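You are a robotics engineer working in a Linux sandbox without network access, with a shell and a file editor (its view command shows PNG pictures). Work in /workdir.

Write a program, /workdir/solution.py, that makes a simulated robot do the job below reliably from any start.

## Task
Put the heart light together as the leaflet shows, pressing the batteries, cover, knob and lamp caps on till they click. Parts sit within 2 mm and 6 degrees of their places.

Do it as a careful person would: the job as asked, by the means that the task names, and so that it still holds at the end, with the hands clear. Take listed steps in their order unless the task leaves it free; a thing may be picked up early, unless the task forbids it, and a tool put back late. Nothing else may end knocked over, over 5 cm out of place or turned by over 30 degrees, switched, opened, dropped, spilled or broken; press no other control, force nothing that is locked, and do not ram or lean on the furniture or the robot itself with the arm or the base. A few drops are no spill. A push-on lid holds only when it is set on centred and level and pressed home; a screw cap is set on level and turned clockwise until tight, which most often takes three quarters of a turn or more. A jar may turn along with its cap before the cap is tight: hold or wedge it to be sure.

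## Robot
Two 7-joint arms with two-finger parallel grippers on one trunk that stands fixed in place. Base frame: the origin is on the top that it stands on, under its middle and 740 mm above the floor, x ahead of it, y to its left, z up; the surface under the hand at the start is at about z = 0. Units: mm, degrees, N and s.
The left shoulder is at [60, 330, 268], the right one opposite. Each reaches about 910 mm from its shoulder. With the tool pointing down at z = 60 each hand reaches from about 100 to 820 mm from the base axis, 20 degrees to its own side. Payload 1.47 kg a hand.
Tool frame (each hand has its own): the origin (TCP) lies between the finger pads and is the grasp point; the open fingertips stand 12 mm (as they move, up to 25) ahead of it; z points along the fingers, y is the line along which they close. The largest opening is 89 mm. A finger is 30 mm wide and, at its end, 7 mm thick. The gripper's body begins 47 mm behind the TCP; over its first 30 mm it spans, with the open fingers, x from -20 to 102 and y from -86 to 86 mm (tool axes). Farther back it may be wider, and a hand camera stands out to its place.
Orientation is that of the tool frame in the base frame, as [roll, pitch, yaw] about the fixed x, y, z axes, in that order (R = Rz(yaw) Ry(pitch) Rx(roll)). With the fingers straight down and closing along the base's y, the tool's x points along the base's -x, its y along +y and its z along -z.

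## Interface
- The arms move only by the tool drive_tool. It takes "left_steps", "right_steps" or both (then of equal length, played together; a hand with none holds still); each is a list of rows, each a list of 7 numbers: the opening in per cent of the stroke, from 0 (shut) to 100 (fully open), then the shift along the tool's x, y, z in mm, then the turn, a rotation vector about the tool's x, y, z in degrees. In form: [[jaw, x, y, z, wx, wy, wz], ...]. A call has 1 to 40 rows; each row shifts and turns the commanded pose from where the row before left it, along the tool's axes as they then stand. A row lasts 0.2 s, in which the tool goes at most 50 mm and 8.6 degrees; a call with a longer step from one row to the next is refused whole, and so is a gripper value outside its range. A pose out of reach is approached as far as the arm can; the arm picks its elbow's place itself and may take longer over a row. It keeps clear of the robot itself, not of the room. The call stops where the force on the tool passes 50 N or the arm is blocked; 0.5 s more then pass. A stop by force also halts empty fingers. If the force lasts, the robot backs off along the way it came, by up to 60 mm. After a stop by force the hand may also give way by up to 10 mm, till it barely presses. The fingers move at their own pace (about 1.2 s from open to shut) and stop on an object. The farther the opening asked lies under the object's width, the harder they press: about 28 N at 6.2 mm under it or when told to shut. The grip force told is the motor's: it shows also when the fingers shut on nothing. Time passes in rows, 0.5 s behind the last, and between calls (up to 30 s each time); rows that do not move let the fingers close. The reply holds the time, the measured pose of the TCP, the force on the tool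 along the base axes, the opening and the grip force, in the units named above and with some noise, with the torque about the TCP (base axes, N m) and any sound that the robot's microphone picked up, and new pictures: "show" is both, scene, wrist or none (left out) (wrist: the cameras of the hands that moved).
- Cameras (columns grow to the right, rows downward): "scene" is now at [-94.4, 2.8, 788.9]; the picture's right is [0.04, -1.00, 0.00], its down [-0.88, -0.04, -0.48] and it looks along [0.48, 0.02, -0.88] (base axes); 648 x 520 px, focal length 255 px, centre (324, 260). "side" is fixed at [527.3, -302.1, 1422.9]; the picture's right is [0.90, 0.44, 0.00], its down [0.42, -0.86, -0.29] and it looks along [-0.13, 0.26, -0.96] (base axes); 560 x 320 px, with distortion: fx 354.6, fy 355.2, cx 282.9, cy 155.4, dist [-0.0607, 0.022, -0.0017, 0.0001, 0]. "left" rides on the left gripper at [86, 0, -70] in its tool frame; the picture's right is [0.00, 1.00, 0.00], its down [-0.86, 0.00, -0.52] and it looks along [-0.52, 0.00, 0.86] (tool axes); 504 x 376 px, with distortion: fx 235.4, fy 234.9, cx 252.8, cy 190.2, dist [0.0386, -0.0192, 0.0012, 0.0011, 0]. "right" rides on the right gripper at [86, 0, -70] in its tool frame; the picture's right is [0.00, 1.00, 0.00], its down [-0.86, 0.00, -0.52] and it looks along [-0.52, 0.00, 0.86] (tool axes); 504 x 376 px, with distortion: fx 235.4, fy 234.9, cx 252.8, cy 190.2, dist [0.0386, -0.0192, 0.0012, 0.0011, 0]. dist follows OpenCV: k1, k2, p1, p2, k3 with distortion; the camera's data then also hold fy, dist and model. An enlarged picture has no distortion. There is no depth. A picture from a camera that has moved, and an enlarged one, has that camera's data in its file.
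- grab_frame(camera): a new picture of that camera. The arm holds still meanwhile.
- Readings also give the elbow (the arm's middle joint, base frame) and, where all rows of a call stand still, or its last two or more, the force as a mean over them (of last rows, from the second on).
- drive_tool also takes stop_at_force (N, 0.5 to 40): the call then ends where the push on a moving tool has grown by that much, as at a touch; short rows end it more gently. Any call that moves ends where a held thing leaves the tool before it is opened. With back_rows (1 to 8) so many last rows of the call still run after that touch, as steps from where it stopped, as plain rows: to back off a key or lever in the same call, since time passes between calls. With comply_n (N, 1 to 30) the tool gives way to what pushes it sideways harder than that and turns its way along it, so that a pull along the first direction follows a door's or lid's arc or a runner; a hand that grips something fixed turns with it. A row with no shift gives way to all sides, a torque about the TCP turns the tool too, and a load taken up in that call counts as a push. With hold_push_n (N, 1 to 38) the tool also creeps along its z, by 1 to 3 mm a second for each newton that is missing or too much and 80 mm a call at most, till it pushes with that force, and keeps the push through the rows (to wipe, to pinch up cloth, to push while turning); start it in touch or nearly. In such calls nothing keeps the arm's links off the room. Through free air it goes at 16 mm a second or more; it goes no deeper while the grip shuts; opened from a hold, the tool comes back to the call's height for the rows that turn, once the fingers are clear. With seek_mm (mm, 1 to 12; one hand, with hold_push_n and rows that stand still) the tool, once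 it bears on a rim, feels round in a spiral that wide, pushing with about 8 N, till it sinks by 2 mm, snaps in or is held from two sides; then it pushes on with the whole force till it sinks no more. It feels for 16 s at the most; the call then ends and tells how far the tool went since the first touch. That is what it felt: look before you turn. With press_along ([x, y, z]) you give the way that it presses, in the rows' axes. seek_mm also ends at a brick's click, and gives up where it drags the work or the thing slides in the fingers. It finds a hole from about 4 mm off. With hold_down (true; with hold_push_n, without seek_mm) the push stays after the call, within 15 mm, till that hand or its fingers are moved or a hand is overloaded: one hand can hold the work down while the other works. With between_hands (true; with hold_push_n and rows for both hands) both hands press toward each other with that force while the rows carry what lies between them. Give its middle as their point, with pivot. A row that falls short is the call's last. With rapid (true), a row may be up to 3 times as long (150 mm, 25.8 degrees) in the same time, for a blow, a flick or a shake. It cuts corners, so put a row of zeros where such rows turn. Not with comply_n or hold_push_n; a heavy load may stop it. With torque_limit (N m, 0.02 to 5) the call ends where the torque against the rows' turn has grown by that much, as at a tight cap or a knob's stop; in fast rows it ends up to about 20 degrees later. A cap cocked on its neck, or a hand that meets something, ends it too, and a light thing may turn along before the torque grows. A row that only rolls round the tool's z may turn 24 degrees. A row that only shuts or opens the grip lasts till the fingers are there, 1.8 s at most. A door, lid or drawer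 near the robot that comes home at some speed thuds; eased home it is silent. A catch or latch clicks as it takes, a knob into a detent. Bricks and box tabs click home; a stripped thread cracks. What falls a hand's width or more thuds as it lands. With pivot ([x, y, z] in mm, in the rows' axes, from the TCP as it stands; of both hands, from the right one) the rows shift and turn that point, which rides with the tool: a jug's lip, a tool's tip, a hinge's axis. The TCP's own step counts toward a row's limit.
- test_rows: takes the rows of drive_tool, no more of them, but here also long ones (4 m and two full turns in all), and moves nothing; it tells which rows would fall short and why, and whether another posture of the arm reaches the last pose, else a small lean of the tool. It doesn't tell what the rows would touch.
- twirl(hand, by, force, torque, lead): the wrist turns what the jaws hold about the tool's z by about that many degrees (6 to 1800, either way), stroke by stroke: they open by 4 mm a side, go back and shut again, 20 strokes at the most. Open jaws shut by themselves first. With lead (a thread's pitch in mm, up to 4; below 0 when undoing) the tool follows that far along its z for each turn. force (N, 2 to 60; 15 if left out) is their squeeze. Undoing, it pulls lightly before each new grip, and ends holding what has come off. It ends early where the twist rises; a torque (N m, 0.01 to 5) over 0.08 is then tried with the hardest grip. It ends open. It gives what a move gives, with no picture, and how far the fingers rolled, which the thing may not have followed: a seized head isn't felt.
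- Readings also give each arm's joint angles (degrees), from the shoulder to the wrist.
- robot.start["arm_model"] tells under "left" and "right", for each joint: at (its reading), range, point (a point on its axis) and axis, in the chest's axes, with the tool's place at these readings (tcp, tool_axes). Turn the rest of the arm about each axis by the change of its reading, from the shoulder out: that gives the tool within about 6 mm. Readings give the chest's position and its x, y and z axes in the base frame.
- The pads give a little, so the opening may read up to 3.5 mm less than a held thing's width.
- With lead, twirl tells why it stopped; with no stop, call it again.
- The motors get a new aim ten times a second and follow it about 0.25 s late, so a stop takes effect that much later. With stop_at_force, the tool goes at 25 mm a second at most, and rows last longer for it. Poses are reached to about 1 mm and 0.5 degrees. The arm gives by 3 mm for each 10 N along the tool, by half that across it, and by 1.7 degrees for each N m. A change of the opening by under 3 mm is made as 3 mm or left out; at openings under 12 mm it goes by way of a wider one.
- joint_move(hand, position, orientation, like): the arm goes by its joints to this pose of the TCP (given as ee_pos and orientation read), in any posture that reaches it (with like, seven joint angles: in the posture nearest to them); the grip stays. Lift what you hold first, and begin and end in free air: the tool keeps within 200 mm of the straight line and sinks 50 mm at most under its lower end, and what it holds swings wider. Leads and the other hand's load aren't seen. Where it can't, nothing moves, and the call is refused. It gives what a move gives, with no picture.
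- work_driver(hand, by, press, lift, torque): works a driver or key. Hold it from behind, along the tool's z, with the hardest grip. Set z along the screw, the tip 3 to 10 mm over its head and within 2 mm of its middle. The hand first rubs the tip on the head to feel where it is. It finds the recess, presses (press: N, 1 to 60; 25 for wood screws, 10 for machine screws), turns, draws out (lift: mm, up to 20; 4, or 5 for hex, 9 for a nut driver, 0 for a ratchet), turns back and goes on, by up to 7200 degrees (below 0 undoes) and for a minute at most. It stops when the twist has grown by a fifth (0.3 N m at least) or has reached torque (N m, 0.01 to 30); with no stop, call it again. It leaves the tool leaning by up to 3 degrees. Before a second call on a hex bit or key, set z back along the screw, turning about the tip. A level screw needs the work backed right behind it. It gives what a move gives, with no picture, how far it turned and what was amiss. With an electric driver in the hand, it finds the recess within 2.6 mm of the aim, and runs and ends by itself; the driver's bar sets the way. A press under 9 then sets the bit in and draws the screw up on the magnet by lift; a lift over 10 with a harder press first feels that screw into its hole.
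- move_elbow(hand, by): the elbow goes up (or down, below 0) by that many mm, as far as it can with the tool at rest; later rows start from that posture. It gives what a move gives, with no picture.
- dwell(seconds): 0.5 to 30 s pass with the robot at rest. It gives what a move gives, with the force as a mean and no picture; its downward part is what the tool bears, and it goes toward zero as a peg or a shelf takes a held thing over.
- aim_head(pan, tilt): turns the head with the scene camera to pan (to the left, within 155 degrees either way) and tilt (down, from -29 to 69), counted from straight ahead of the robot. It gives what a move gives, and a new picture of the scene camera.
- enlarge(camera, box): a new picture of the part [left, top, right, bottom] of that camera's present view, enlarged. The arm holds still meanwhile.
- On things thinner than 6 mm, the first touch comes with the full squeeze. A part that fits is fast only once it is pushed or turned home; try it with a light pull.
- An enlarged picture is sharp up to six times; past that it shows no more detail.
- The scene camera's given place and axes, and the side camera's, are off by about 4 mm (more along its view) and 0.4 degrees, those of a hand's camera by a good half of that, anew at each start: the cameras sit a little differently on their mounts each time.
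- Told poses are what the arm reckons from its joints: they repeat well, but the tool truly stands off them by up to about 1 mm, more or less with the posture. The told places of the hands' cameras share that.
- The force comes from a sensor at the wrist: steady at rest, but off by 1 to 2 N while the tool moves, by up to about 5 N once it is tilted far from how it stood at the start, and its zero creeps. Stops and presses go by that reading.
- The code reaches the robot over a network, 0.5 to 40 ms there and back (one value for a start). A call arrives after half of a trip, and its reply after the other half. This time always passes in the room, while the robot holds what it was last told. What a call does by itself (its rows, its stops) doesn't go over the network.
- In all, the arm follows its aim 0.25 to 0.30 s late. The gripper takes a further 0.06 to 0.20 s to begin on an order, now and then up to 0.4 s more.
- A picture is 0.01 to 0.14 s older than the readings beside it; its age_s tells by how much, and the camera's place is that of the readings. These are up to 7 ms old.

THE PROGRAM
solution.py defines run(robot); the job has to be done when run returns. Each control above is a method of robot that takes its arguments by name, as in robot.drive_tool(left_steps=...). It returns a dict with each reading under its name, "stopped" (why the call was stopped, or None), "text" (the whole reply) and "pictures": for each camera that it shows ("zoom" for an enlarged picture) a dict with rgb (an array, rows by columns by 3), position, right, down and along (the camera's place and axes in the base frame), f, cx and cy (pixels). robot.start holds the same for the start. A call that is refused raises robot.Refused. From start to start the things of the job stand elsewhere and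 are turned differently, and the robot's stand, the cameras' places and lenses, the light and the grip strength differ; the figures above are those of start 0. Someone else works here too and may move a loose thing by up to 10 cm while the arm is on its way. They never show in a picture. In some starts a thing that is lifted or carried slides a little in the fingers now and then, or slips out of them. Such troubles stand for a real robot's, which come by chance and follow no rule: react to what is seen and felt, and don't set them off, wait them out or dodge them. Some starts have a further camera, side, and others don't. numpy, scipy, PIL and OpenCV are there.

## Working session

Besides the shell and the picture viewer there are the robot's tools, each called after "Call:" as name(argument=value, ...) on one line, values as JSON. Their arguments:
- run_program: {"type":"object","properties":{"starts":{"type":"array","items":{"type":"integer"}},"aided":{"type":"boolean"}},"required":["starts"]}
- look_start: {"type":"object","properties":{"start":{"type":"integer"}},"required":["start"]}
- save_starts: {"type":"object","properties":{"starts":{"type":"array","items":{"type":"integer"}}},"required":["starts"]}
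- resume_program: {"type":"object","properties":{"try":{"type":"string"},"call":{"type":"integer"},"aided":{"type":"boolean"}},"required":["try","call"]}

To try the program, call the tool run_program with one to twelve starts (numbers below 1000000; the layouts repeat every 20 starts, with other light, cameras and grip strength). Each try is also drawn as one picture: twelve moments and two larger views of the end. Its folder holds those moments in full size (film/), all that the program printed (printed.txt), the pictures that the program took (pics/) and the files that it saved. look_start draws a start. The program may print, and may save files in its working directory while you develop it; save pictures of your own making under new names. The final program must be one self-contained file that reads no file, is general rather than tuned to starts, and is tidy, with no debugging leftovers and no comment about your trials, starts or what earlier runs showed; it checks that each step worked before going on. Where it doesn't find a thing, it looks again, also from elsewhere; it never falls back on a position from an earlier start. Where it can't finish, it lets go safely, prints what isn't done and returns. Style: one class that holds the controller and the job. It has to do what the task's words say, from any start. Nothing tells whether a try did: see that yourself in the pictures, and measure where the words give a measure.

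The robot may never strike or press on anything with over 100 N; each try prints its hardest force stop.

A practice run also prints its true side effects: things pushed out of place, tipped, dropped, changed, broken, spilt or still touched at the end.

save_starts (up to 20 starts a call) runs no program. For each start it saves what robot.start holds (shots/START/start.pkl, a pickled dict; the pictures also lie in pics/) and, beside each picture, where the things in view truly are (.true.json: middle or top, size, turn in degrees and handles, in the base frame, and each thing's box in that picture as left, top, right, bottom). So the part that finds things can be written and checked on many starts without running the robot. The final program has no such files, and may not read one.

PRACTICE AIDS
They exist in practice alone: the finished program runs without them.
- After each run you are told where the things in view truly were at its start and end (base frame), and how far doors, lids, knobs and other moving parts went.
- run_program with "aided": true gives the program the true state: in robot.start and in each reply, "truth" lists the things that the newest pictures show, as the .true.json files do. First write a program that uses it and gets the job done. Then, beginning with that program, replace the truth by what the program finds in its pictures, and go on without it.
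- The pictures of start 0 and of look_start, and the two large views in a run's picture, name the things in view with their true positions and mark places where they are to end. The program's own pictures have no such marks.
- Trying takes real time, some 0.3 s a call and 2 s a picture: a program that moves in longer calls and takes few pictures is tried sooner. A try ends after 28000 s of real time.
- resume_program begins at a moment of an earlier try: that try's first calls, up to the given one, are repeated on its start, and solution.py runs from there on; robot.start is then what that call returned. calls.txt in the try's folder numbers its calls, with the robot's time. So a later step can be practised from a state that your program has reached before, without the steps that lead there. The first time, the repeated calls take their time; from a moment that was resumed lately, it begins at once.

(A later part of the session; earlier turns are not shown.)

```bash
cd /workdir && sed -n 1,520p main.py
```

```text
"""Puts the heart light together as its leaflet shows.

Parts are found by colour, measured by fitting their outlines to enlarged hand camera pictures,
measured again in the fingers right above their seats, set in by touch and pressed till they click.
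Lengths are in mm, angles in degrees, forces in N; a pose is a 4 x 4 matrix.
"""
import heapq
from functools import lru_cache
from itertools import product
from types import SimpleNamespace as Record

import cv2
import numpy as np
from numpy.linalg import inv, norm
from scipy.ndimage import distance_transform_edt, gaussian_filter1d, maximum_filter1d
from scipy.optimize import least_squares
from scipy.spatial.transform import Rotation


# ---------------------------------------------------------------- geometry

def turn(vector):
    return Rotation.from_rotvec(vector, degrees=True).as_matrix()


def turn_of(matrix):
    return Rotation.from_matrix(matrix[:3, :3]).as_rotvec(degrees=True)


def frame(place=(0, 0, 0), axes=np.eye(3)):
    pose = np.eye(4)
    pose[:3, :3], pose[:3, 3] = axes, place
    return pose


def spin(angle):
    return frame(axes=turn([0, 0, angle]))


def raised(pose, by):
    return frame((0, 0, by)) @ pose


def backed(tool, by):
    return tool @ frame((0, 0, -by))


def carry(pose, points):
    return np.asarray(points, float) @ pose[:3, :3].T + pose[:3, 3]


def unit(vectors):
    return vectors / np.maximum(norm(vectors, axis=-1, keepdims=True), 1e-9)


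def wrap(angle):
    return (angle + 180) % 360 - 180


def bearing(vector):
    return np.degrees(np.arctan2(vector[1], vector[0]))


def angle_between(a, b):
    return np.degrees(np.arctan2(norm(np.cross(a, b)), np.dot(a, b)))


def tilt(pose):
    return angle_between(pose[:3, 2], UP)


def distance(a, b):
    return norm(a[:3, 3] - b[:3, 3])


def twist(a, b):
    return norm(turn_of(inv(a) @ b))


def likeness(a, b):
    """1 for poses that are turned alike, falling to about a third at 20 degrees."""
    return np.exp(8 * (np.sum(a[:3, :3] * b[:3, :3]) - 3))


def on_table(pose):
    return frame((*pose[:2, 3], 0)) @ spin(bearing(pose[:3, 0]))


def between(a, b, share):
    return frame(a[:3, 3] + share * (b[:3, 3] - a[:3, 3]), a[:3, :3] @ turn(share * turn_of(inv(a) @ b)))


def axes_from(z, near_x):
    """Axes with that z, and x as near to near_x as can be."""
    y = unit(np.cross(z, np.asarray(near_x) + (1e-4, 2e-4, 3e-4)))
    return np.c_[np.cross(y, z), y, z]


def pointing_down(heading, pitch=0.0):
    """Tool axes with the camera's side toward heading; a positive pitch lowers the camera."""
    return turn([0, 0, heading]) @ turn([0, pitch, 0]) @ np.diag([1.0, -1.0, -1.0])


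def lathe(profile, at=(0, 0), sides=24):
    """Corners of a round body from its (radius, height) pairs."""
    a = np.arange(sides) * 2 * np.pi / sides
    return np.vstack([np.c_[at[0] + r * np.cos(a), at[1] + r * np.sin(a), np.full(sides, z)] for r, z in profile])


def lattice(xs, ys, zs):
    return np.array([[x, y, z] for x in xs for y in ys for z in zs], float)


def scaled(body, factor):
    return body.mean(0) + factor * (body - body.mean(0))


def rounded_block(xs, ys, zs, radius):
    corners = lattice(xs, ys, zs)
    outward = np.sign(corners - corners.mean(0))
    return np.vstack([corners + radius * outward * (way - 1) for way in unit(lattice((0, 1), (0, 1), (0, 1))[1:])])


def heart_line(offset):
    """The line that runs by offset outside the row of lamps, anticlockwise from the tip."""
    tip = np.radians(np.linspace(-90, -42, 3))
    start = offset * np.c_[np.cos(tip), np.sin(tip)] if offset > 0 else np.array([[0, -offset / 0.669]])
    end = np.degrees(np.arccos(-39.8 / (43.7 + offset))) if offset > 0 else 155
    arc = np.radians(np.linspace(-42, end, 20))
    lobe = (39.8, 31.6) + (43.6 + offset) * np.c_[np.cos(arc), np.sin(arc)]
    half = np.vstack([start + (0, -77.7), lobe] + ([(-0.4 * offset, 49.6 + 0.95 * offset)] if offset < 0 else []))
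    whole = np.vstack([half, half[:0:-1] * (-1, 1)])
    return np.c_[whole, np.zeros(len(whole))]


# ---------------------------------------------------------------- the kit
# The board's x points to the knob's side and its y to the heart's lobes; z = 0 is its underside.

def feature(colour, shapes, solid=True):
    """Something with an outline to look for: convex bodies, or flat loops with the material on their left."""
    return Record(colour=colour, shapes=shapes, solid=solid)


def hold(place, heading, width, roll=0, cost=0.0, swivels=True):
    """A way to hold a part: the pads close along its y. If it swivels, the fingers may come at any angle."""
    pose = frame(place, turn([0, 0, heading]) @ turn([roll, 0, 0]))
    return Record(pose=pose, width=width, cost=cost, swivels=swivels)


def small_part(form, colour, bodies, holds, **sizes):
    corners = np.vstack(bodies)
    return Record(form=form, colour=colour, bodies=bodies, outline=feature(colour, bodies), holds=holds,
                  foot=-corners[:, 2].min(), top=corners[:, 2].max(), radius=norm(corners, axis=1).max(), **sizes)


def round_part(colour, profile, waist, width):
    body = lathe(profile)
    holds = [hold((0, 0, waist), heading, width) for heading in range(0, 360, 15)]
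    holds += [hold((0, 0, 0), 0, np.ptp(body[:, 2]), roll, cost=40) for roll in (90, -90)]
    return small_part('round', colour, [body], holds, depths=(4, 1.5), entry=10, caught=5, release=0)


def battery():
    """Its nub is at +x."""
    body = lathe([(4.75, -21.55), (5.2, -21.05), (5.2, 21.05), (4.75, 21.55)])[:, [2, 0, 1]]
    holds = [hold((0, 0, 0), heading, 10.5, roll, abs(roll)) for heading in (0, 180) for roll in (0, 9, -9, 16, -16)]
    holds += [hold((0.5, 0, 0), heading, 44, cost=70, swivels=False) for heading in (90, 270)]
    return small_part('battery', 'orange', [body], holds, depths=(3, 1.8), entry=10, caught=7.5, release=5)


def battery_cover():
    box = np.vstack([lattice((-x, x), (-y, y), (-10, 9)) for x, y in ((29.3, 24.5), (27.5, 26.3))])
    handle = lathe([(8, 9), (8, 18.5), (6.5, 20)])
    holds = [hold((0, 0, 15), heading, 16, swivels=False) for heading in range(0, 360, 15)]
    holds += [hold((0, 0, 0), heading, 58.6 if heading % 180 else 52.6, cost=30) for heading in range(0, 360, 90)]
    return small_part('cover', 'pink', [box, handle], holds, depths=(4,), entry=14, caught=6, release=0)


def card_heart(colour, width):
    holes = [lathe([(4.9, 0)], lamp, 8)[::-1] for lamp in LAMPS]
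    outline = feature(colour, [heart_line(width / 2), heart_line(-width / 2)[::-1]] + holes, solid=False)
    discs = [lathe([(width / 2, -5), (width / 2, 0)], point, 12) for point in heart_line(0)[::2]]
    holds = [hold((side * x, y, 0), heading - side * 42, width, cost=-0.1 * y, swivels=False)
             for x, y in ((60.9, -10), (42, -31), (20, -55.5)) for side in (1, -1) for heading in (90, 270)]
    return Record(form='heart', colour=colour, bodies=[np.vstack(pair) for pair in zip(discs, discs[1:] + discs)],
                  outline=outline, holds=holds, foot=5, top=0, radius=95 + width / 2,
                  depths=(6, 3.5), entry=20, caught=11, release=3)


UP = np.array([0.0, 0.0, 1.0])
MAT_TOP, BOARD_TOP, CLOTH_TOP = 6.0, 22.0, 70.0
LEVELS = np.array([BOARD_TOP + 10, BOARD_TOP, 14, MAT_TOP, 0])  # the heights at which a part may come to rest
HALF_OF_LAMPS = [(35.8, -37.94, 'white'), (71.6, 1.8, 'yellow'), (78.54, 51.55, 'white'), (39.77, 75.41, 'yellow')]
LAMPS = {(0, -77.7): 'red', (0, 49.57): 'red', **{(s * x, y): c for s in (1, -1) for x, y, c in HALF_OF_LAMPS}}
BULBS = [lathe([(4, 22), (4, 37), (2.9, 40), (1.4, 42)], lamp, 12) for lamp in LAMPS]
SLAB = rounded_block((-115, 115), (-105, 105), (0, BOARD_TOP), 4.5)
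HOLDER = [rounded_block((-26, 26), (-17.3, 28.7), (22, 25), 0.6),
          rounded_block((-26, -23), (-17.3, 28.7), (24, 35), 0.7),
          rounded_block((23, 26), (-17.3, 28.7), (24, 35), 0.7)]
SHAFT = [lathe([(8.05, 24)], sides=6)[:, [1, 0, 2]] + (88, -77.8, 0), lathe([(3, 24), (3, 32), (1.8, 34)], (88, -77.8))]
CAP_PROFILE = [(10.4, -10), (10.4, 1), (9.3, 5.3), (6.4, 8.6), (2.5, 10)]
LEAFLET = np.vstack([lattice((-6, 150), (-220, 220), (0,)), lattice((135, 150), (-220, 220), (280,))])

# depths: how far the fingertips reach past the place that they hold, at best and at least. The other three are
# heights above the part's seat: where it first meets the board's fittings (entry), where it can no longer fall
# off (caught), and the lowest that the fingers can bring it (release).
KINDS = {'battery': battery(), 'red heart': card_heart('red', 34), 'silver heart': card_heart('white', 24),
         'cover': battery_cover(), 'knob': round_part('black', [(10.85, -8), (10.85, 4), (9.35, 8)], 0, 22),
         **{colour + ' cap': round_part(colour, CAP_PROFILE, -2, 21) for colour in ('red', 'white', 'yellow')}}

# The leaflet's steps in their order: each part with its seat on the board.
STEPS = [('battery', (-0.4, 18.7, 30.6)), ('battery', (-0.4, -7.3, 30.6)),
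         ('red heart', (0, 0, 27)), ('silver heart', (0, 0, 32)), ('cover', (0, 5.7, 32)), ('knob', (88, -77.8, 32.7))]
STEPS += [(colour + ' cap', (*lamp, 42.7))
          for colour in ('red', 'white', 'yellow') for lamp in LAMPS if LAMPS[lamp] == colour]


def bodies_of(name, pose):
    return [carry(pose, body) for body in KINDS[name].bodies]


def lowest(name, pose):
    return np.vstack(bodies_of(name, pose))[:, 2].min()


def settled(name, pose, up=UP):
    """The same part, turned about its axis of symmetry till its y is level."""
    form = KINDS[name].form
    if form == 'round':
        return frame(pose[:3, 3], axes_from(pose[:3, 2], up))
    if form == 'battery':
        return frame(pose[:3, 3], axes_from(unit(up - pose[:3, 0] * (up @ pose[:3, 0])), pose[:3, 0]))
    return pose


def ways_to_lie(name, guess):
    """Turns from which to start when it isn't known how a part stands."""
    form = KINDS[name].form
    angles = []
    if form == 'battery':
        angles = [(0, 0, bearing(guess[:3, 0])), *product([0], [40], range(0, 360, 30))]
    if form == 'round':
        angles = [(0, 0, 0), (0, 180, 0), *product([0], [22], range(0, 360, 90))]
        angles += [*product([0], [95], range(0, 360, 30)), *product([0], [135], range(0, 360, 45))]
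    if form == 'cover':
        angles = [(0, 0, heading) for heading in range(0, 180, 15)]
        angles += [(*side, heading) for side in ((90, 0), (0, 90)) for heading in range(0, 360, 20)]
    return [frame(axes=Rotation.from_euler('xyz', triple, degrees=True).as_matrix()) for triple in angles]


# ---------------------------------------------------------------- the robot's shape

SIDES = {'left': 1, 'right': -1}
SHOULDERS = {hand: np.array([60.0, 330.0 * side, 268.0]) for hand, side in SIDES.items()}
COLUMNS = np.array([(60, 330), (60, -330), (0, 0)], float)  # the arms' bases and the head's mast
PLINTHS = [lathe([(radius, 70)], column) for radius, column in zip((74, 74, 55), COLUMNS)]
FULL_OPENING = 88.8
PARKING = (40, 380, 350)  # an idle hand's swing outward, distance from its shoulder and height


def fingertip(opening):
    """How far the fingertips stand ahead of the TCP."""
    return np.sqrt(55 ** 2 - ((opening - 18) / 2) ** 2) - 30


def finger_bodies(opening):
    """Convex bodies that hold all that the hand camera sees of the fingers."""
    tip, pad = fingertip(opening), opening / 2
    one = [lattice((-15.5, 15.5), (pad + 0.2, pad + 7.5), (tip - 42, tip + 2)),
           lattice((-10, 10), (pad + 5, pad + 14.5), (tip - 42, tip - 5)),
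           np.vstack([lattice((-20, 20), (pad - 1, pad + 19), (tip - 37,)),
                      lattice((-20, 20), (min(pad - 1, 12), pad + 55), (tip - 66,))])]
    return one + [body * (1, -1, 1) for body in one]


@lru_cache
def hand_points(*openings):
    """Points on the hand's skin as it passes through these openings."""
    half = [lattice((-30, 0, 30), (0, 25, 52), (-47,)), lattice((-38, 0, 38), (0, 52), (-110, -170)),
            lattice((-62,), (0, 20), (-80, -120)), lathe([(48, -240)], sides=8)]
    half += [lattice((x,), (0, 16), (z,)) for x, z in ((75, -75), (86, -68), (98, -61), (105, -73), (112, -85))]
    for opening in openings:
        tip, pad = fingertip(opening), opening / 2
        half += [lattice(np.linspace(-15, 15, 9), pad + np.array([0.5, 3.7, 7]), (tip,)),
                 lattice((-15, 15), (pad, pad + 7), tip - np.array([5, 10, 20, 35])),
                 lattice((-9, -3, 3, 9), (pad + 10, pad + 13.5), (tip - 6,))]
        half += [lattice((-14, 0, 14), (pad + out,), (tip - back,)) for out, back in ((18, 38), (30, 52), (44, 66))]
    points = np.vstack(half)
    return np.vstack([points, points * (1, -1, 1)])


def posture(hand, tool):
    """A quick estimate of how the arm stands for this pose of the tool.

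    The wrist's angle is the camera's heading counted from the way the forearm points; its stop lies at 180.
    """
    along = tool[:3, 2]
    lean = unit(np.cross(along, UP)) * angle_between(along, -UP)
    flange = tool[:3, 3] - 247 * along - SHOULDERS[hand]
    stretch = norm(flange - 76 * unit(flange - along * (flange @ along)))
    forearm = bearing(flange) - 20 * SIDES[hand]
    wrist = wrap(bearing(turn(-lean) @ tool[:3, 0]) - forearm)
    others = [column - SHOULDERS[hand][:2] for column in COLUMNS if column[1] != SHOULDERS[hand][1]]
    crowding = 240 - norm(flange[:2] - others, axis=1).min()
    strain = 0.3 * norm(lean) + 0.03 * abs(wrist) + 0.3 * max(abs(wrist) - 125, 0) + 0.5 * max(crowding, 0)
    strain += 0.02 * abs(stretch - 380) + 0.2 * max(stretch - 570, 0)
    strain += (0.4 + abs(wrist) / 150) * max(160 - stretch, 0) + 1.5 * max(135 - stretch, 0)
    return Record(lean=lean, heading=forearm + wrist, strain=strain, possible=100 < stretch < 635 and abs(wrist) < 160)


def strain_to_right(pose):
    """How hard it is to come at a part that lies on its side from its top's end, so as to stand it up."""
    tools = [frame(pose[:3, 3], pointing_down(bearing(pitch * pose[:3, 2]), pitch)) for pitch in (34, -40)]
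    return min(posture(hand, tool).strain for hand in SIDES for tool in tools)


def lookout(hand, outward, radius, height):
    """The hand upright with a straight wrist, and the arm swung outward by that angle."""
    swing = spin(SIDES[hand] * outward)
    return frame((*SHOULDERS[hand][:2], height)) @ swing @ frame((radius, 0, 0), pointing_down(0))


def clearance(heights, pose, points):
    placed = carry(pose, points)
    return (placed[:, 2] - heights[map_cells(placed)]).min()


def tightness(roomy, bare, pose, points):
    """What it costs to bring the hand this near to things, given their heights with and without a margin."""
    if clearance(roomy, pose, points) > 0.5:
        return 0.0
    gap = clearance(bare, pose, points)
    return 45 + 25 * max(0.3 - gap, 0) if gap > -2.5 else np.inf


def grasps_of(part):
    """For each way that the hand can face a part: its pose centred on it, and the grasps like that with their costs.

    A grasp is direct if the fingers run along the part's axis, as they must to seat it.
    """
    kind = KINDS[part.name]
    for way in kind.holds:
        place = part.pose @ way.pose
        slope = abs(90 - angle_between(place[:3, 1], UP))
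        plumb = np.degrees(np.arctan2(place[2, 0], place[2, 2]))
        leans = [0] if abs(plumb) < 45 else []
        if way.swivels:
            leans += [plumb + pitch for pitch in (0, 10, 18, 26, 34, -15, -25, -35, -45, -55) if abs(plumb + pitch) > 6]
        for lean in leans if slope < 32 else ():
            centred = place @ frame(axes=pointing_down(0, lean))
            skew = angle_between(-centred[:3, 2], settled(part.name, part.pose, -centred[:3, 2])[:3, 2])
            grasps = []
            for shift, depth, room in product((0, 4, -4, 8, -8, 11, -11), kind.depths, (16, 7, 4)):
                cost = way.cost + 0.4 * slope + (40 + 0.8 * skew) * (skew > 3)
                cost += 0.2 * shift ** 2 + 4 * (kind.depths[0] - depth) + 300 / room ** 2
                grasps.append(Record(tool=centred @ frame((shift, 0, depth - fingertip(way.width))), centred=centred,
                                     width=way.width, opening=way.width + room, direct=skew <= 3, cost=cost))
            yield centred, grasps


def as_held(part, tool, width):
    """A part as the load of a hand at that pose."""
    return Record(name=part.name, grip=inv(tool) @ settled(part.name, part.pose, -tool[:3, 2]), width=width)


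# ---------------------------------------------------------------- pictures

def pixels(view, points):
    local = (np.asarray(points, float) - view.pose[:3, 3]) @ view.pose[:3, :3]
    return view.centre + view.f * local[..., :2] / np.maximum(local[..., 2:], 1.0)


def distance_ahead(view, points):
    return (np.asarray(points, float) - view.pose[:3, 3]) @ view.pose[:3, 2]


def sight(view, spots):
    flat = (np.asarray(spots, float) - view.centre) / view.f
    return np.concatenate([flat, np.ones_like(flat[..., :1])], -1) @ view.pose[:3, :3].T


def seen_at_height(view, points, height):
    """Where the lines of sight through these points cross that height."""
    eye = view.pose[:3, 3]
    rays = np.asarray(points, float) - eye
    return eye + rays * (height - eye[2]) / np.minimum(rays[..., 2:], -0.1 * norm(rays, axis=-1, keepdims=True))


def colours_at(view, spots):
    return cv2.remap(view.rgb, np.float32(spots), None, cv2.INTER_LINEAR, borderMode=cv2.BORDER_REPLICATE)


def hull_order(spots):
    return cv2.convexHull(np.float32(spots), clockwise=True, returnPoints=False).ravel()


def covered(spots, corners, margin):
    """Which spots lie within margin of the corners' convex hull."""
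    if np.any(spots.min(0) > corners.max(0) + margin) or np.any(spots.max(0) < corners.min(0) - margin):
        return np.zeros(len(spots), bool)
    hull = corners[hull_order(corners)]
    outward = unit(np.roll(hull, -1, 0) - hull)[:, ::-1] * (-1, 1)
    return (spots @ outward.T - (hull * outward).sum(1)).max(1) < margin


def visible(view, points):
    spots, ahead = pixels(view, points), distance_ahead(view, points)
    keep = np.all((spots > 4) & (spots < np.array(view.rgb.shape[1::-1]) - 5), 1) & (ahead > 20)
    for body in view.screens:
        if keep.any():
            keep &= ~(covered(spots, pixels(view, body), 2.0) & (ahead > distance_ahead(view, body).min()))
    return keep


def disc(radius):
    return np.uint8(np.hypot(*np.mgrid[-radius:radius + 1, -radius:radius + 1]) <= radius + 0.45)


def opened(mask, radius):
    return cv2.morphologyEx(np.uint8(mask), cv2.MORPH_OPEN, disc(radius)) > 0


def closed(mask, radius):
    return cv2.morphologyEx(np.uint8(mask), cv2.MORPH_CLOSE, disc(radius)) > 0


def blobs(mask, least):
    """The (row, column) cells of each patch of at least that many cells."""
    count, labels, stats, _ = cv2.connectedComponentsWithStats(np.uint8(mask))
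    return [np.argwhere(labels == k) for k in range(1, count) if stats[k, cv2.CC_STAT_AREA] >= least]


def colour_masks(rgb):
    hue, saturation, value = cv2.split(cv2.cvtColor(rgb, cv2.COLOR_RGB2HSV))
    red, green, blue = cv2.split(rgb)
    cool = (np.maximum(green, blue) - red) / (value + 5)
    bluish = (cool > 0.25) & (hue > 190) & (hue < 260)
    return {'red': ((hue > 345) | (hue < 11)) & (saturation > 0.35),
            'orange': (hue >= 11) & (hue < 35) & (saturation > 0.35),
            'yellow': (hue >= 35) & (hue < 68) & (saturation > 0.36),
            'pink': (hue > 295) & (hue <= 345) & (saturation > 0.17),
            'grey': (saturation < 0.3) & ~((hue > 110) & (hue < 190) & (saturation > 0.16)),
            'table': (cool > 0.16) & (hue > 110) & (hue <= 190),
            'mat': bluish & (hue < 222.5) & (cool > 0.3),
            'navy': bluish & (hue >= 222.5)}


def colour_gains(view, board):
    """The factors for red, green and blue that take out a camera's colour cast, going by the board's navy blue."""
    points = carry(board, lattice(range(-100, 101, 10), range(-90, 91, 10), (BOARD_TOP,)))
    navy = np.median(colours_at(view, pixels(view, points[visible(view, points)])[None])[0], 0)
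    return np.clip(navy[1] / navy * (0.885, 1, 1.42), 0.85, 1.15)


def mask_name(colour):
    return 'grey' if colour in ('white', 'black') else colour


def tint(colour, rgb):
    """A measure that is higher on a thing of that colour than on whatever lies round it."""
    red, green, blue = rgb[..., 0], rgb[..., 1], rgb[..., 2]
    if colour == 'red':
        return red - green
    if colour == 'pink':
        return 200 * (red - green) / (red + green + 30)
    if colour in ('yellow', 'orange'):
        return 0.7 * (red - blue)
    if colour == 'white':
        return 1.5 * red - 0.8 * np.maximum(green, blue) - 2 * np.maximum(red - green - 10, 0)
    if colour == 'black':
        return 1.5 * red - 2 * np.maximum(green, blue)
    return 1.2 * red + 0.5 * blue - 1.8 * green


def sample_loop(loop, spots, spacing):
    """Evenly spaced points of a closed line, and its outward normals in the picture."""
    sides = np.roll(spots, -1, 0) - spots
    lengths = norm(sides, axis=1) + 1e-9
    ends = np.cumsum(lengths)
    count = int(np.clip(ends[-1] / spacing, 12, 400))
    at = (np.arange(count) + 0.5) * ends[-1] / count
    side = np.searchsorted(ends, at)
    share = 1 - (ends[side] - at) / lengths[side]
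    points = loop[side] + share[:, None] * (np.roll(loop, -1, 0) - loop)[side]
    return points, (sides[side] / lengths[side, None])[:, ::-1] * (-1, 1)


def contour(view, pose, outline):
    """The points of a thing that make its visible outline in this view, and the outline's normals."""
    spacing = max(4.0, view.f / max(distance_ahead(view, pose[:3, 3]), 60))
    drawn = [pixels(view, carry(pose, shape)) for shape in outline.shapes]
    points, normals = [], []
    for shape, spots in zip(outline.shapes, drawn):
        order = hull_order(spots) if outline.solid else slice(None)
        found, outward = sample_loop(shape[order], spots[order], spacing)
        keep = np.ones(len(found), bool)
        if outline.solid:
            at = pixels(view, carry(pose, found))
            for other in drawn:
                if other is not spots:
                    keep &= ~covered(at, other, 0.5)
        points.append(found[keep])
        normals.append(outward[keep])
    points, normals = np.vstack(points), np.vstack(normals)
    keep = visible(view, carry(pose, points))
    return points[keep], normals[keep]


def match_edges(view, pose, outline, reach):
    """Finds the picture's edges within reach of the outline; each gives a plane that its point must lie in."""
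    points, normals = contour(view, pose, outline)
    if not len(points):
        return None
    placed = carry(pose, points)
    spots, scale = pixels(view, placed), view.f / distance_ahead(view, placed)
    span = np.maximum(reach * scale, 2.0)[:, None]
    step = np.maximum(span[:, 0] / 14, 0.5)
    offsets = step[:, None] * np.arange(-18, 19)
    along = normals[:, ::-1] * (1, -1)
    grid = spots[:, None] + offsets[..., None] * normals[:, None]
```

```bash
cd /workdir && sed -n 520,1000p main.py
```

```text
    grid = spots[:, None] + offsets[..., None] * normals[:, None]
    profile = np.mean([colours_at(view, grid + aside * along[:, None]) for aside in (-1.3, 0, 1.3)], 0)
    fall = -gaussian_filter1d(tint(outline.colour, profile), 1.4, axis=1, order=1)
    if reach <= 1.5:
        change = norm(gaussian_filter1d(profile, 1.4, axis=1, order=1), axis=2)
        fall = np.maximum(np.minimum(fall + 0.5 * change, 4 * fall), 0.25 * change)
    peak = (fall >= np.roll(fall, 1, 1)) & (fall > np.roll(fall, -1, 1)) & (abs(offsets) <= span)
    score = np.where(peak, fall * (1 - 0.5 * (offsets / span) ** 2), 0)
    rows, best = np.arange(len(points)), np.clip(score.argmax(1), 1, 35)
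    before, top, after = (fall[rows, best + k] for k in (-1, 0, 1))
    fraction = np.clip(0.5 * (after - before) / np.maximum(2 * top - before - after, 1e-6), -1, 1)
    edge = spots + (offsets[rows, best] + step * fraction)[:, None] * normals
    planes = unit(np.cross(sight(view, edge), sight(view, edge + along)))
    return dict(points=points, planes=planes, levels=planes @ view.pose[:3, 3],
                trust=np.clip((score[rows, best] - 0.7) / 2, 0, 1), noise=np.hypot(0.13, 0.35 / scale))


def misses(edges, pose):
    return (carry(pose, edges.points) * edges.planes).sum(1) - edges.levels


def fit(views, outlines, guess, slack, reaches=(4, 2, 1, 0.6), axes=np.eye(3)):
    """Moves a thing from guess till its outlines lie on the pictures' edges.

    slack is how far it may be expected to shift along, and turn about, the given axes.
    The result's score is the share of the outline that found its edge.
    """
    pose, edges = guess, None
    pull = np.kron(np.eye(2), axes.T) / np.asarray(slack, float)[:, None]
    for reach in reaches:
        found = [match_edges(view, pose, outline, reach) for view in views for outline in outlines]
        found = [match for match in found if match]
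        if not found:
            return Record(pose=guess, score=0.0, edges=None)
        edges = Record(**{key: np.concatenate([match[key] for match in found]) for key in found[0]})
        for leniency in (0.6, 0.4, 0.25, 0.15):
            miss = misses(edges, pose)
            spread = np.maximum(leniency * reach, 1.5 * edges.noise)
            weight = edges.trust / np.sqrt(1 + (miss / spread) ** 4) / (2 * spread)
            slopes = np.c_[edges.planes, np.radians(np.cross(edges.points @ pose[:3, :3].T, edges.planes))]
            away = np.r_[pose[:3, 3] - guess[:3, 3], turn_of(pose[:3, :3] @ guess[:3, :3].T)]
            move = np.linalg.lstsq(np.vstack([slopes * weight[:, None], pull]),
                                   -np.r_[miss * weight, pull @ away], rcond=None)[0]
            pose = frame(pose[:3, 3] + move[:3], turn(move[3:]) @ pose[:3, :3])
    score = np.mean(edges.trust / (1 + (misses(edges, pose) / (2 * edges.noise)) ** 4))
    return Record(pose=pose, score=float(score) * min(1, len(edges.trust) / 20), edges=edges)


def best_of(fits, enough=2.0):
    best = Record(pose=None, score=0.0, edges=None)
    for result in fits:
        if result.score > best.score:
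            best = result
        if best.score >= enough:
            break
    return best


def fit_part(name, guess, views):
    """The pose of a loose part that lies near guess, whichever way up."""
    outlines, step = [KINDS[name].outline], min(0.2 * KINDS[name].radius, 8)
    centred = max((frame(step * shift) @ guess for shift in lattice(range(-3, 4), range(-3, 4), (0,))),
                  key=lambda pose: colour_share(name, pose, views[-1]) - 0.05 * distance(pose, guess) / step)
    rough = fit(views, outlines, centred, (6, 6, 3, 2, 2, 8), (7, 4, 2)).pose
    levels = sorted(LEVELS, key=lambda level: abs(level - lowest(name, guess)))
    guesses = [frame(seen_at_height(views[0], rough[:3, 3], level - lowest(name, way)), way[:3, :3])
               for level in levels for way in ways_to_lie(name, rough)] + [rough, centred]
    reaches = (8, 4, 2, 1, 0.6) if name == 'cover' else (4, 2, 1, 0.6)
    found = best_of((fit(views, outlines, pose, (4, 4, 3, 10, 10, 10), reaches) for pose in guesses), 0.9)
    if found.score and len(views) > 1:
        rolled_on = fit(views[-1:], outlines, found.pose, (4, 4, 0.3, 5, 5, 10))
        found = rolled_on if rolled_on.score > found.score + 0.15 else found
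    if found.score and KINDS[name].form == 'round' and tilt(found.pose) < 6:
        upright = fit(views, outlines, frame(found.pose[:3, 3]), (2, 2, 2, 0.01, 0.01, 0.01), (1, 0.6))
        found.pose = frame(upright.pose[:3, 3])
    if found.score and name == 'cover' and abs(found.pose[2, 2]) > 0.6:
        upright, upturned = sorted((found.pose, found.pose @ frame(-UP, turn([180, 0, 0]))), key=tilt)
        handle = fit(views, [feature('pink', KINDS[name].bodies[1:])], upright, (1, 1, 0.3, 0.1, 0.1, 0.1), (1.5, 1))
        found.pose = upright if handle.score > 0.1 else upturned
    return found


def colour_share(name, pose, view):
    """How much of the place where a part is taken to be shows its colour; up to half of it may be hidden."""
    points = np.vstack([scaled(body, factor) for body in bodies_of(name, pose) for factor in (0.4, 0.6, 0.8)])
    seen = visible(view, points)
    coloured = colour_masks(colours_at(view, pixels(view, points)[None]))[mask_name(KINDS[name].colour)][0]
    return np.mean(seen & coloured) / max(seen.mean(), 0.5)


def grounded(name, pose):
    """A part that seems to reach a little way into the table, a mat or the board, set on top of it."""
    foot = lowest(name, pose)
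    sunk = [level - foot for level in (0, MAT_TOP, BOARD_TOP) if 0 < level - foot < (2.5 if level else 9)]
    return raised(pose, sum(sunk))


# ---------------------------------------------------------------- the table as a map of 1 mm cells

MAP_CORNER, MAP_SHAPE = np.array([-100, -850]), (850, 1700)

# Each small part's patch in a top view: colour, part, radius of its core, least and greatest width and length.
PATCHES = [('red', 'red cap', 6, (14, 28), (16, 30)), ('yellow', 'yellow cap', 6, (14, 28), (16, 30)),
           ('grey', None, 6, (14, 28), (16, 32)), ('orange', 'battery', 3, (6, 16), (30, 54)),
           ('pink', 'cover', 12, (24, 75), (45, 80))]


def map_cells(points):
    cells = np.clip(np.rint(np.asarray(points)[..., :2] - MAP_CORNER), 0, np.array(MAP_SHAPE) - 1).astype(int)
    return cells[..., 0], cells[..., 1]


def draw(image, corner, bodies, value):
    """Fills convex bodies, seen from above, into a map that begins at corner."""
    for body in bodies:
        corners = np.int32(np.rint(16 * (body[:, :2] - corner)))[:, ::-1].copy()
        cv2.fillConvexPoly(image, cv2.convexHull(corners), float(value), shift=4)
    return image


def pile_up(ground, bodies):
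    """A map of the ground's height with these bodies on it."""
    tops = np.zeros(MAP_SHAPE, np.float32)
    for body in sorted(bodies, key=lambda body: body[:, 2].max()):
        draw(tops, MAP_CORNER, [body], body[:, 2].max())
    return np.maximum(ground, tops)


def top_view(view, height):
    """The picture redrawn on the map's cells, as if all that it shows lay at that height."""
    rows, columns = view.rgb.shape[:2]
    rim = view.pose[:3, 3] + sight(view, lattice((0, columns), (0, rows), (0,))[:, :2])
    xs, ys = map_cells(seen_at_height(view, rim, height))
    window = np.s_[xs.min():xs.max() + 1, ys.min():ys.max() + 1]
    places = np.moveaxis(np.mgrid[window], 0, -1) + MAP_CORNER
    points = np.dstack([places, np.full(places.shape[:2], height)])
    spots = np.float32(np.clip(pixels(view, points), -9, 2000))
    clear = np.zeros((rows, columns), np.uint8)
    clear[3:-3, 3:-3] = 1
    draw(clear, (0, 0), [pixels(view, body)[:, ::-1] for body in view.screens], 0)
    seen = cv2.remap(cv2.erode(clear, disc(2)), spots, None, cv2.INTER_NEAREST) > 0
    seen &= unit(view.pose[:3, 3] - points)[..., 2] > 0.5
    rgb = cv2.GaussianBlur(colours_at(view, spots), (0, 0), 0.7)
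    masks = {name: mask & seen for name, mask in colour_masks(rgb).items()}
    return Record(view=view, height=height, window=window, corner=places[0, 0], seen=seen, rgb=rgb, masks=masks)


def search_shape(top, colour, inside, outside, angles, count):
    """The poses at which that colour best fills the bodies inside and leaves the bodies outside free."""
    small = cv2.resize(np.pad(np.float32(top.masks[colour] - 0.5 * top.seen), 300),
                       None, fx=1 / 3, fy=1 / 3, interpolation=cv2.INTER_AREA)
    half = int(norm(np.vstack(outside)[:, :2], axis=1).max() / 3) + 1
    found = []
    for angle in angles:
        pattern = np.zeros((2 * half + 1, 2 * half + 1), np.float32)
        for bodies, value in ((outside, -1), (inside, 1)):
            draw(pattern, (-half, -half), [carry(spin(angle), body) / 3 for body in bodies], value)
        _, score, _, at = cv2.minMaxLoc(cv2.matchTemplate(small, pattern, cv2.TM_CCORR))
        place = top.corner + 3 * (np.array(at[::-1]) + half) + 1 - 300
        found.append((score, frame((*place, top.height)) @ spin(angle)))
    peaks = [entry for k, entry in enumerate(found) if entry[0] >= max(found[k - 1][0], found[(k + 1) % len(found)][0])]
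    return [pose for _, pose in sorted(peaks, key=lambda entry: -entry[0])[:count]]


def hidden_by(top, bodies, margin):
    """The cells of a top view that show these bodies."""
    shadows = [seen_at_height(top.view, body, top.height) for body in bodies]
    return cv2.dilate(draw(np.zeros(top.seen.shape, np.uint8), top.corner, shadows, 1), disc(margin)) > 0


def spot_leaflet(view):
    """The middle of the leaflet's foot: a pale strip with the table before and beside it."""
    strip = [lattice((0, 12), (-205, 205), (0,))]
    table = [lattice((-14, 0), (-270, 270), (0,))] + [lattice((0, 40), (s * 235, s * 280), (0,)) for s in (1, -1)]
    return search_shape(top_view(view, 0), 'grey', strip, table, range(-30, 31, 2), 1)[0]


def spot_heart(view, name, heights):
    kind = KINDS[name]
    rim, colour = [scaled(body, 1.7) for body in kind.bodies], mask_name(kind.colour)
    guesses = (guess for height in heights
               for guess in search_shape(top_view(view, height), colour, kind.bodies, rim, range(0, 360, 10), 3))
    return best_of((fit([view], [kind.outline], guess, (9, 9, 4, 3, 3, 9), (9, 6, 4, 2, 1)) for guess in guesses), 0.6)


def spot_small_parts(top):
    """Patches of a small part's colour and size that lie on the table, a mat, a heart or the board."""
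    ground = top.masks['table'] | top.masks['mat'] | top.masks['navy']
    for colour, name, core, widths, lengths in PATCHES:
        for cells in blobs(opened(closed(top.masks[colour], 2), core), 100):
            middle, sides, angle = cv2.minAreaRect(np.float32(cells))
            place = np.r_[top.corner + middle, top.height]
            slant = 1 / unit(top.view.pose[:3, 3] - place)[2]
            if not (widths[0] < min(sides) < widths[1] * slant and lengths[0] < max(sides) < lengths[1] * slant):
                continue
            rim = cv2.ellipse2Poly(np.int32(middle), np.int32(np.array(sides) * 0.6 + 7), int(angle), 0, 360, 6)
            rim = tuple(np.clip(rim, 0, np.array(ground.shape) - 1).T)
            surrounded = (ground | top.supports)[rim].mean()
            if surrounded < 0.3:
                continue
            red, _, blue = top.rgb[tuple(cells.T)].mean(0)
            pale = ground[rim].any() and red > 1.05 * np.median(top.rgb[rim][ground[rim], 1])
            doubt = 0.4 * (surrounded < 0.85) + 0.5 * (colour == 'grey' and red > 1.03 * blue)
            yield Record(name=name or ('white cap' if pale else 'knob'), doubt=doubt,
                         pose=frame(place) @ spin(angle + 90 * (sides[1] > sides[0])))


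def nub_ahead(views, pose):
    """Above zero if a battery's metal nub is seen at its +x end or missed at the other; else below zero."""
    votes = 0.0
    for view, end in product(views, (1, -1)):
        facing = unit(view.pose[:3, 3] - carry(pose, (22 * end, 0, 0))) @ pose[:3, 0] * end
        nub = carry(pose, lattice((22 * end,), np.linspace(-1.8, 1.8, 9), np.linspace(-1.8, 1.8, 9)))
        if facing > 0.2 and visible(view, nub).all():
            red, _, blue = colours_at(view, pixels(view, nub)[None])[0].T
            votes += end * facing * (min(np.mean(blue > 0.62 * red), 0.3) - 0.15)
    return votes


def reconcile(views, sightings):
    """How a hand camera sits off its told place, and where the board is, so that its sightings of the board agree."""
    def corrected(change):
        board = on_table(sightings[0].pose) @ frame((*change[6:8], 0)) @ spin(change[8])
        return frame(change[:3], turn(change[3:6])), board

    def faults(change):
        trim, board = corrected(change)
        off = [misses(seen.edges, view.pose @ inv(view.pose @ trim) @ board) * seen.edges.trust / seen.edges.noise
               / (1 + (misses(seen.edges, seen.pose) / (2 * seen.edges.noise)) ** 4)
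               for view, seen in zip(views, sightings)]
        return np.concatenate(off + [3 * change / (3, 3, 3, 0.3, 0.3, 0.3, 30, 30, 10)])

    solution = least_squares(faults, np.zeros(9))
    trim, board = corrected(solution.x)
    return Record(trim=trim, board=board, agreed=np.std(solution.fun) < 1.8 and norm(trim[:3, 3]) < 12)


# ---------------------------------------------------------------- the controller and the job

class HeartLight:
    """Works with one hand at a time while the other is parked. A move that goes wrong raises RuntimeError."""

    def __init__(self, robot):
        self.robot = robot
        self.reading = robot.start
        self.hand = 'left'
        self.aims = {hand: self.tool(hand) for hand in SIDES}
        self.openings = dict.fromkeys(SIDES, FULL_OPENING)
        self.cameras = {name: self.camera_data(name) for name in ('scene', *SIDES)}
        self.ground = np.full(MAP_SHAPE, MAT_TOP, np.float32)
        self.board = self.leaflet = self.held = None
        self.walls, self.loose, self.fitted, self.false_leads, self.tried_grasps = [], [], [], [], []
        self.strays = set()  # the kinds of which a part may have fallen on the board
        self.clicked = False

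    # ------------------------------------------------------------ the job

    def assemble(self):
        try:
            self.survey()
            for name, seat in STEPS:
                self.do_step(name, seat)
            print('The heart light is put together.')
        except (RuntimeError, self.robot.Refused) as trouble:
            print(f'Stopped: {trouble}. Not fitted:', ', '.join(name for name, _ in STEPS[len(self.fitted):]))
        for last_move in (self.let_go, self.park):
            try:
                last_move()
            except (RuntimeError, self.robot.Refused) as trouble:
                print(f'The hand is not cleared away: {trouble}.')

    def do_step(self, name, seat):
        self.tried_grasps, troubled = [], False
        for _ in range(40):
            try:
                if troubled:
                    self.let_go()
                    self.look_round(name)
                if self.mount(self.find(name, seat), seat):
                    self.fitted.append((name, seat))
                    return
                troubled = False
            except (RuntimeError, self.robot.Refused) as trouble:
                print(f'{name}: {trouble}; looking again.')
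                troubled = True
        raise RuntimeError(f'the {name} could not be fitted')

    def survey(self):
        for hand in SIDES:
            self.hand = hand
            self.unfold()
        view = self.look('scene', lattice((50, 600), (-600, 600), (0,)))
        self.leaflet = spot_leaflet(view)
        self.find_board_from_head()
        across = frame((self.leaflet[0, 3], self.board[1, 3], 0))
        self.walls = [carry(across, lattice((170, 600), (-999, 999), (300,)))]
        self.walls += [carry(across, lattice((-999, 600), (700 * side, 999 * side), (300,))) for side in (1, -1)]
        self.walls += [carry(self.leaflet, lattice((z / 1.9 - 15, 170), (-225, 225), (z,))) for z in range(10, 290, 10)]
        self.scan_table()
        for hand in ('right', 'left'):
            self.use(hand)
            self.calibrate()

    def find(self, name, seat):
        """The likeliest loose part of that kind; if none is known, looks from one place after another."""
        target = self.board @ frame(seat)
        for _ in self.search(name):
            parts = [part for part in self.loose if part.name == name and self.doubt(part) < 1.5]
            if parts:
                return min(parts, key=lambda part: (self.doubt(part), distance(part.pose, target)))
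        self.false_leads = []
        self.strays.add(name)
        raise RuntimeError('it is nowhere to be seen')

    def doubt(self, part):
        failures = [lead for lead in self.false_leads if lead.name == part.name and distance(lead.pose, part.pose) < 20]
        return part.doubt + len(failures)

    def search(self, name):
        """Yields at once, and then after each new look."""
        yield
        for hand in sorted(SIDES, key=lambda other: other != self.hand):
            self.use(hand)
            places = [lookout(hand, *place, 210) for place in ((0, 310), (50, 320), (10, 480), (-50, 310))]
            for tool in places + self.board_lookouts():
                if self.try_travel([self.above_all(tool)]):
                    self.take_stock(self.look(hand), name)
                    yield
        self.park()
        self.scan_table()
        yield

    def mount(self, part, seat):
        """Tells whether the part is now on its seat; if not, it lies ready to be taken another way."""
        if not self.pick(part, seat):
            self.false_leads.append(part)
            return distance(part.pose, self.board @ frame(seat)) < 2
        if self.set_in(seat):
            return True
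        self.set_aside()
        return False

    def pick(self, part, seat):
        """Takes a part; tells whether it came up with a light pull."""
        grasp = self.approach(part, seat)
        self.tried_grasps.append(grasp)
        if self.feel([backed(grasp.tool, 26)], 6, 5):
            self.feel([grasp.tool], 5, 2.5)
        if distance(self.tool(), grasp.tool) > 3:
            raise RuntimeError('the fingers met something on their way down')
        self.grip(grasp.width - 3.5 if KINDS[part.name].form == 'heart' else 0)
        if abs(self.reading[self.hand + '_gripper_width'] - grasp.width) > 2:
            self.grip(grasp.opening)
            raise RuntimeError('the fingers did not close on it')
        self.held = as_held(part, self.tool(), grasp.width)
        self.forget(part)
        self.loose = [other for other in self.loose if not self.over_board(other.pose)]
        if not self.feel([raised(self.aim, 10)], 6, 3):
            self.release()
            return False
        self.rise()
        return True

    def approach(self, part, seat):
        """Brings a hand over a part, measures it from two sides, and returns the grasp that the hand is ready for.

        The two arms don't quite agree on where they are, so the measuring begins anew after a change of hands.
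        """
        views, arrivals = [], 0
        while arrivals < 4:
            leeway = (35, 4, 0)[min(len(views), 2)]
            grasp = self.choose_grasp(part, seat, leeway, change_cost=2 if arrivals < 2 else 100)
            ready = backed(grasp.tool, 40)
            self.openings[self.hand] = grasp.opening
            if not views or views[0].camera != self.hand:
                views, arrivals = [self.first_look(part, grasp)], arrivals + 1
            elif len(views) > 1 and distance(ready, self.aim) < 12 and twist(ready, self.aim) < 20:
                return grasp
            else:
                self.travel(ready)
                if len(views) > 3:
                    return grasp
                views.append(self.look_at(part.name, part.pose))
            self.measure_part(part, views)
        self.false_leads.append(part)
        raise RuntimeError('neither hand can get at it')

    def first_look(self, part, grasp):
        """Takes stock round a part, from beside the way that the hand will come, and returns a close view of it."""
        over = backed(grasp.tool, 130 if KINDS[part.name].form == 'heart' else 75)
        tools = sorted((over @ spin(angle) for angle in (55, -55)), key=lambda tool: posture(self.hand, tool).strain)
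        tools += [over @ frame(shift) for shift in ((0, 65, 0), (0, -65, 0), (45, 0, 0), (0, 0, 0), (0, 0, 35))]
        if not self.try_travel(map(self.above_all, tools)):
            self.false_leads.append(part)
            raise RuntimeError('the hand cannot get over it')
        self.take_stock(self.look(self.hand), part.name)
        for other in self.loose:
            if other.name == part.name and 4 < distance(other.pose, part.pose) < 1.4 * KINDS[part.name].radius:
                part.pose = other.pose
        self.forget(part)
        self.loose.append(part)
        return self.look_at(part.name, part.pose)

    def set_in(self, seat):
        """Fits the held part and checks it; returns False if it first has to be taken another way."""
        name, kind = self.held.name, KINDS[self.held.name]
        for nudge in ((0, 0), (0, 0), (1, 0), (-1, 0), (0, 1), (0, -1)):
            goal = self.line_up(seat)
            if goal is None:
                return False
            goal, self.clicked = goal @ frame((*nudge, 0)), False
            if self.feel([raised(goal, kind.entry + 4)], 5, 5):
                self.feel([raised(goal, kind.release - 6)], 9, 1)
            if self.tool()[2, 3] - goal[2, 3] < kind.caught:
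                break
            self.rise()
        else:
            return False
        part = self.release()
        if kind.form == 'heart':
            self.bed_heart(part, seat)
        else:
            self.press_home(name, seat)
        self.forget(part)
        return True

    def line_up(self, seat):
        """Measures the board and the held part right above the seat; returns the hand's pose for it, if any."""
        for arrived in (False, True, True, True, True):
            goals = (self.seat_poses(self.hand, self.held, seat, self.heights())
                     or self.seat_poses(self.hand, self.held, seat, self.heights(bare=True) - 2))
            near = [goal for goal in goals if norm(goal[:2, 3] - self.aim[:2, 3]) < 8 and twist(goal, self.aim) < 9]
            if arrived and near:
                return near[0]
            if not any(self.try_travel([self.above_all(goal)], [goal]) for goal in goals[:8]):
                return None
            self.measure_board()
            self.measure_held()
        return None

    def press_home(self, name, seat):
        """Presses firmly on a part's top with the shut fingertips; by then it must have clicked."""
        kind = KINDS[name]
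        goal = frame(carry(self.board, seat) + (kind.top + fingertip(0)) * UP, pointing_down(bearing(self.aim[:3, 0])))
        self.move([raised(goal, kind.caught + 3)], 10)
        self.grip(0)
        for _ in range(2):
            at_rest = self.force()
            if not self.feel([raised(goal, -5)], 3, 1):
                self.bear_down(at_rest)
            self.move([raised(goal, 12)], 10)
            if self.clicked:
                return
        raise RuntimeError('it did not click')

    def bear_down(self, at_rest):
        """From a touch, pushes firmly, and harder and harder till there has been a click; then eases off again.

        The arm flexes outward under the load, which would cock the part; it is led so that the push stays straight.
        """
        start = self.aim
        inward = unit((SHOULDERS[self.hand] - start[:3, 3]) * (1, 1, 0))
        for _ in range(10):
            force, tool = self.force() - at_rest, self.tool()
            if norm(force) > (16 if self.clicked else 42) or distance(tool, start) > 9:
                break
            depth = min(0.3 * (46 - norm(force)), 7)
            place = self.aim[:3, 3] + depth * (0.55 * inward - UP) + 0.4 * force * (1, 1, 0)
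            if not self.lean(frame(place, (start @ inv(tool) @ self.aim)[:3, :3])):
                return
        self.lean(start)

    def bed_heart(self, part, seat):
        """Checks that a heart lies flat round the lamps, and presses it down where it doesn't."""
        spots = [(side * x, y, 0) for x, y in ((17.9, -57.8), (83, 27), (62.5, 68.7)) for side in (1, -1)]
        for allowance in (1.5, 2.2, 2.8, 3.2, 3.2):
            self.travel(raised(self.aim, 150 - self.aim[2, 3]))
            self.measure_part(part, [self.measure_board()])
            faults = carry(part.pose, spots) - carry(self.board @ frame(seat), spots)
            if norm(faults[:, :2], axis=1).max() > 4:
                break
```

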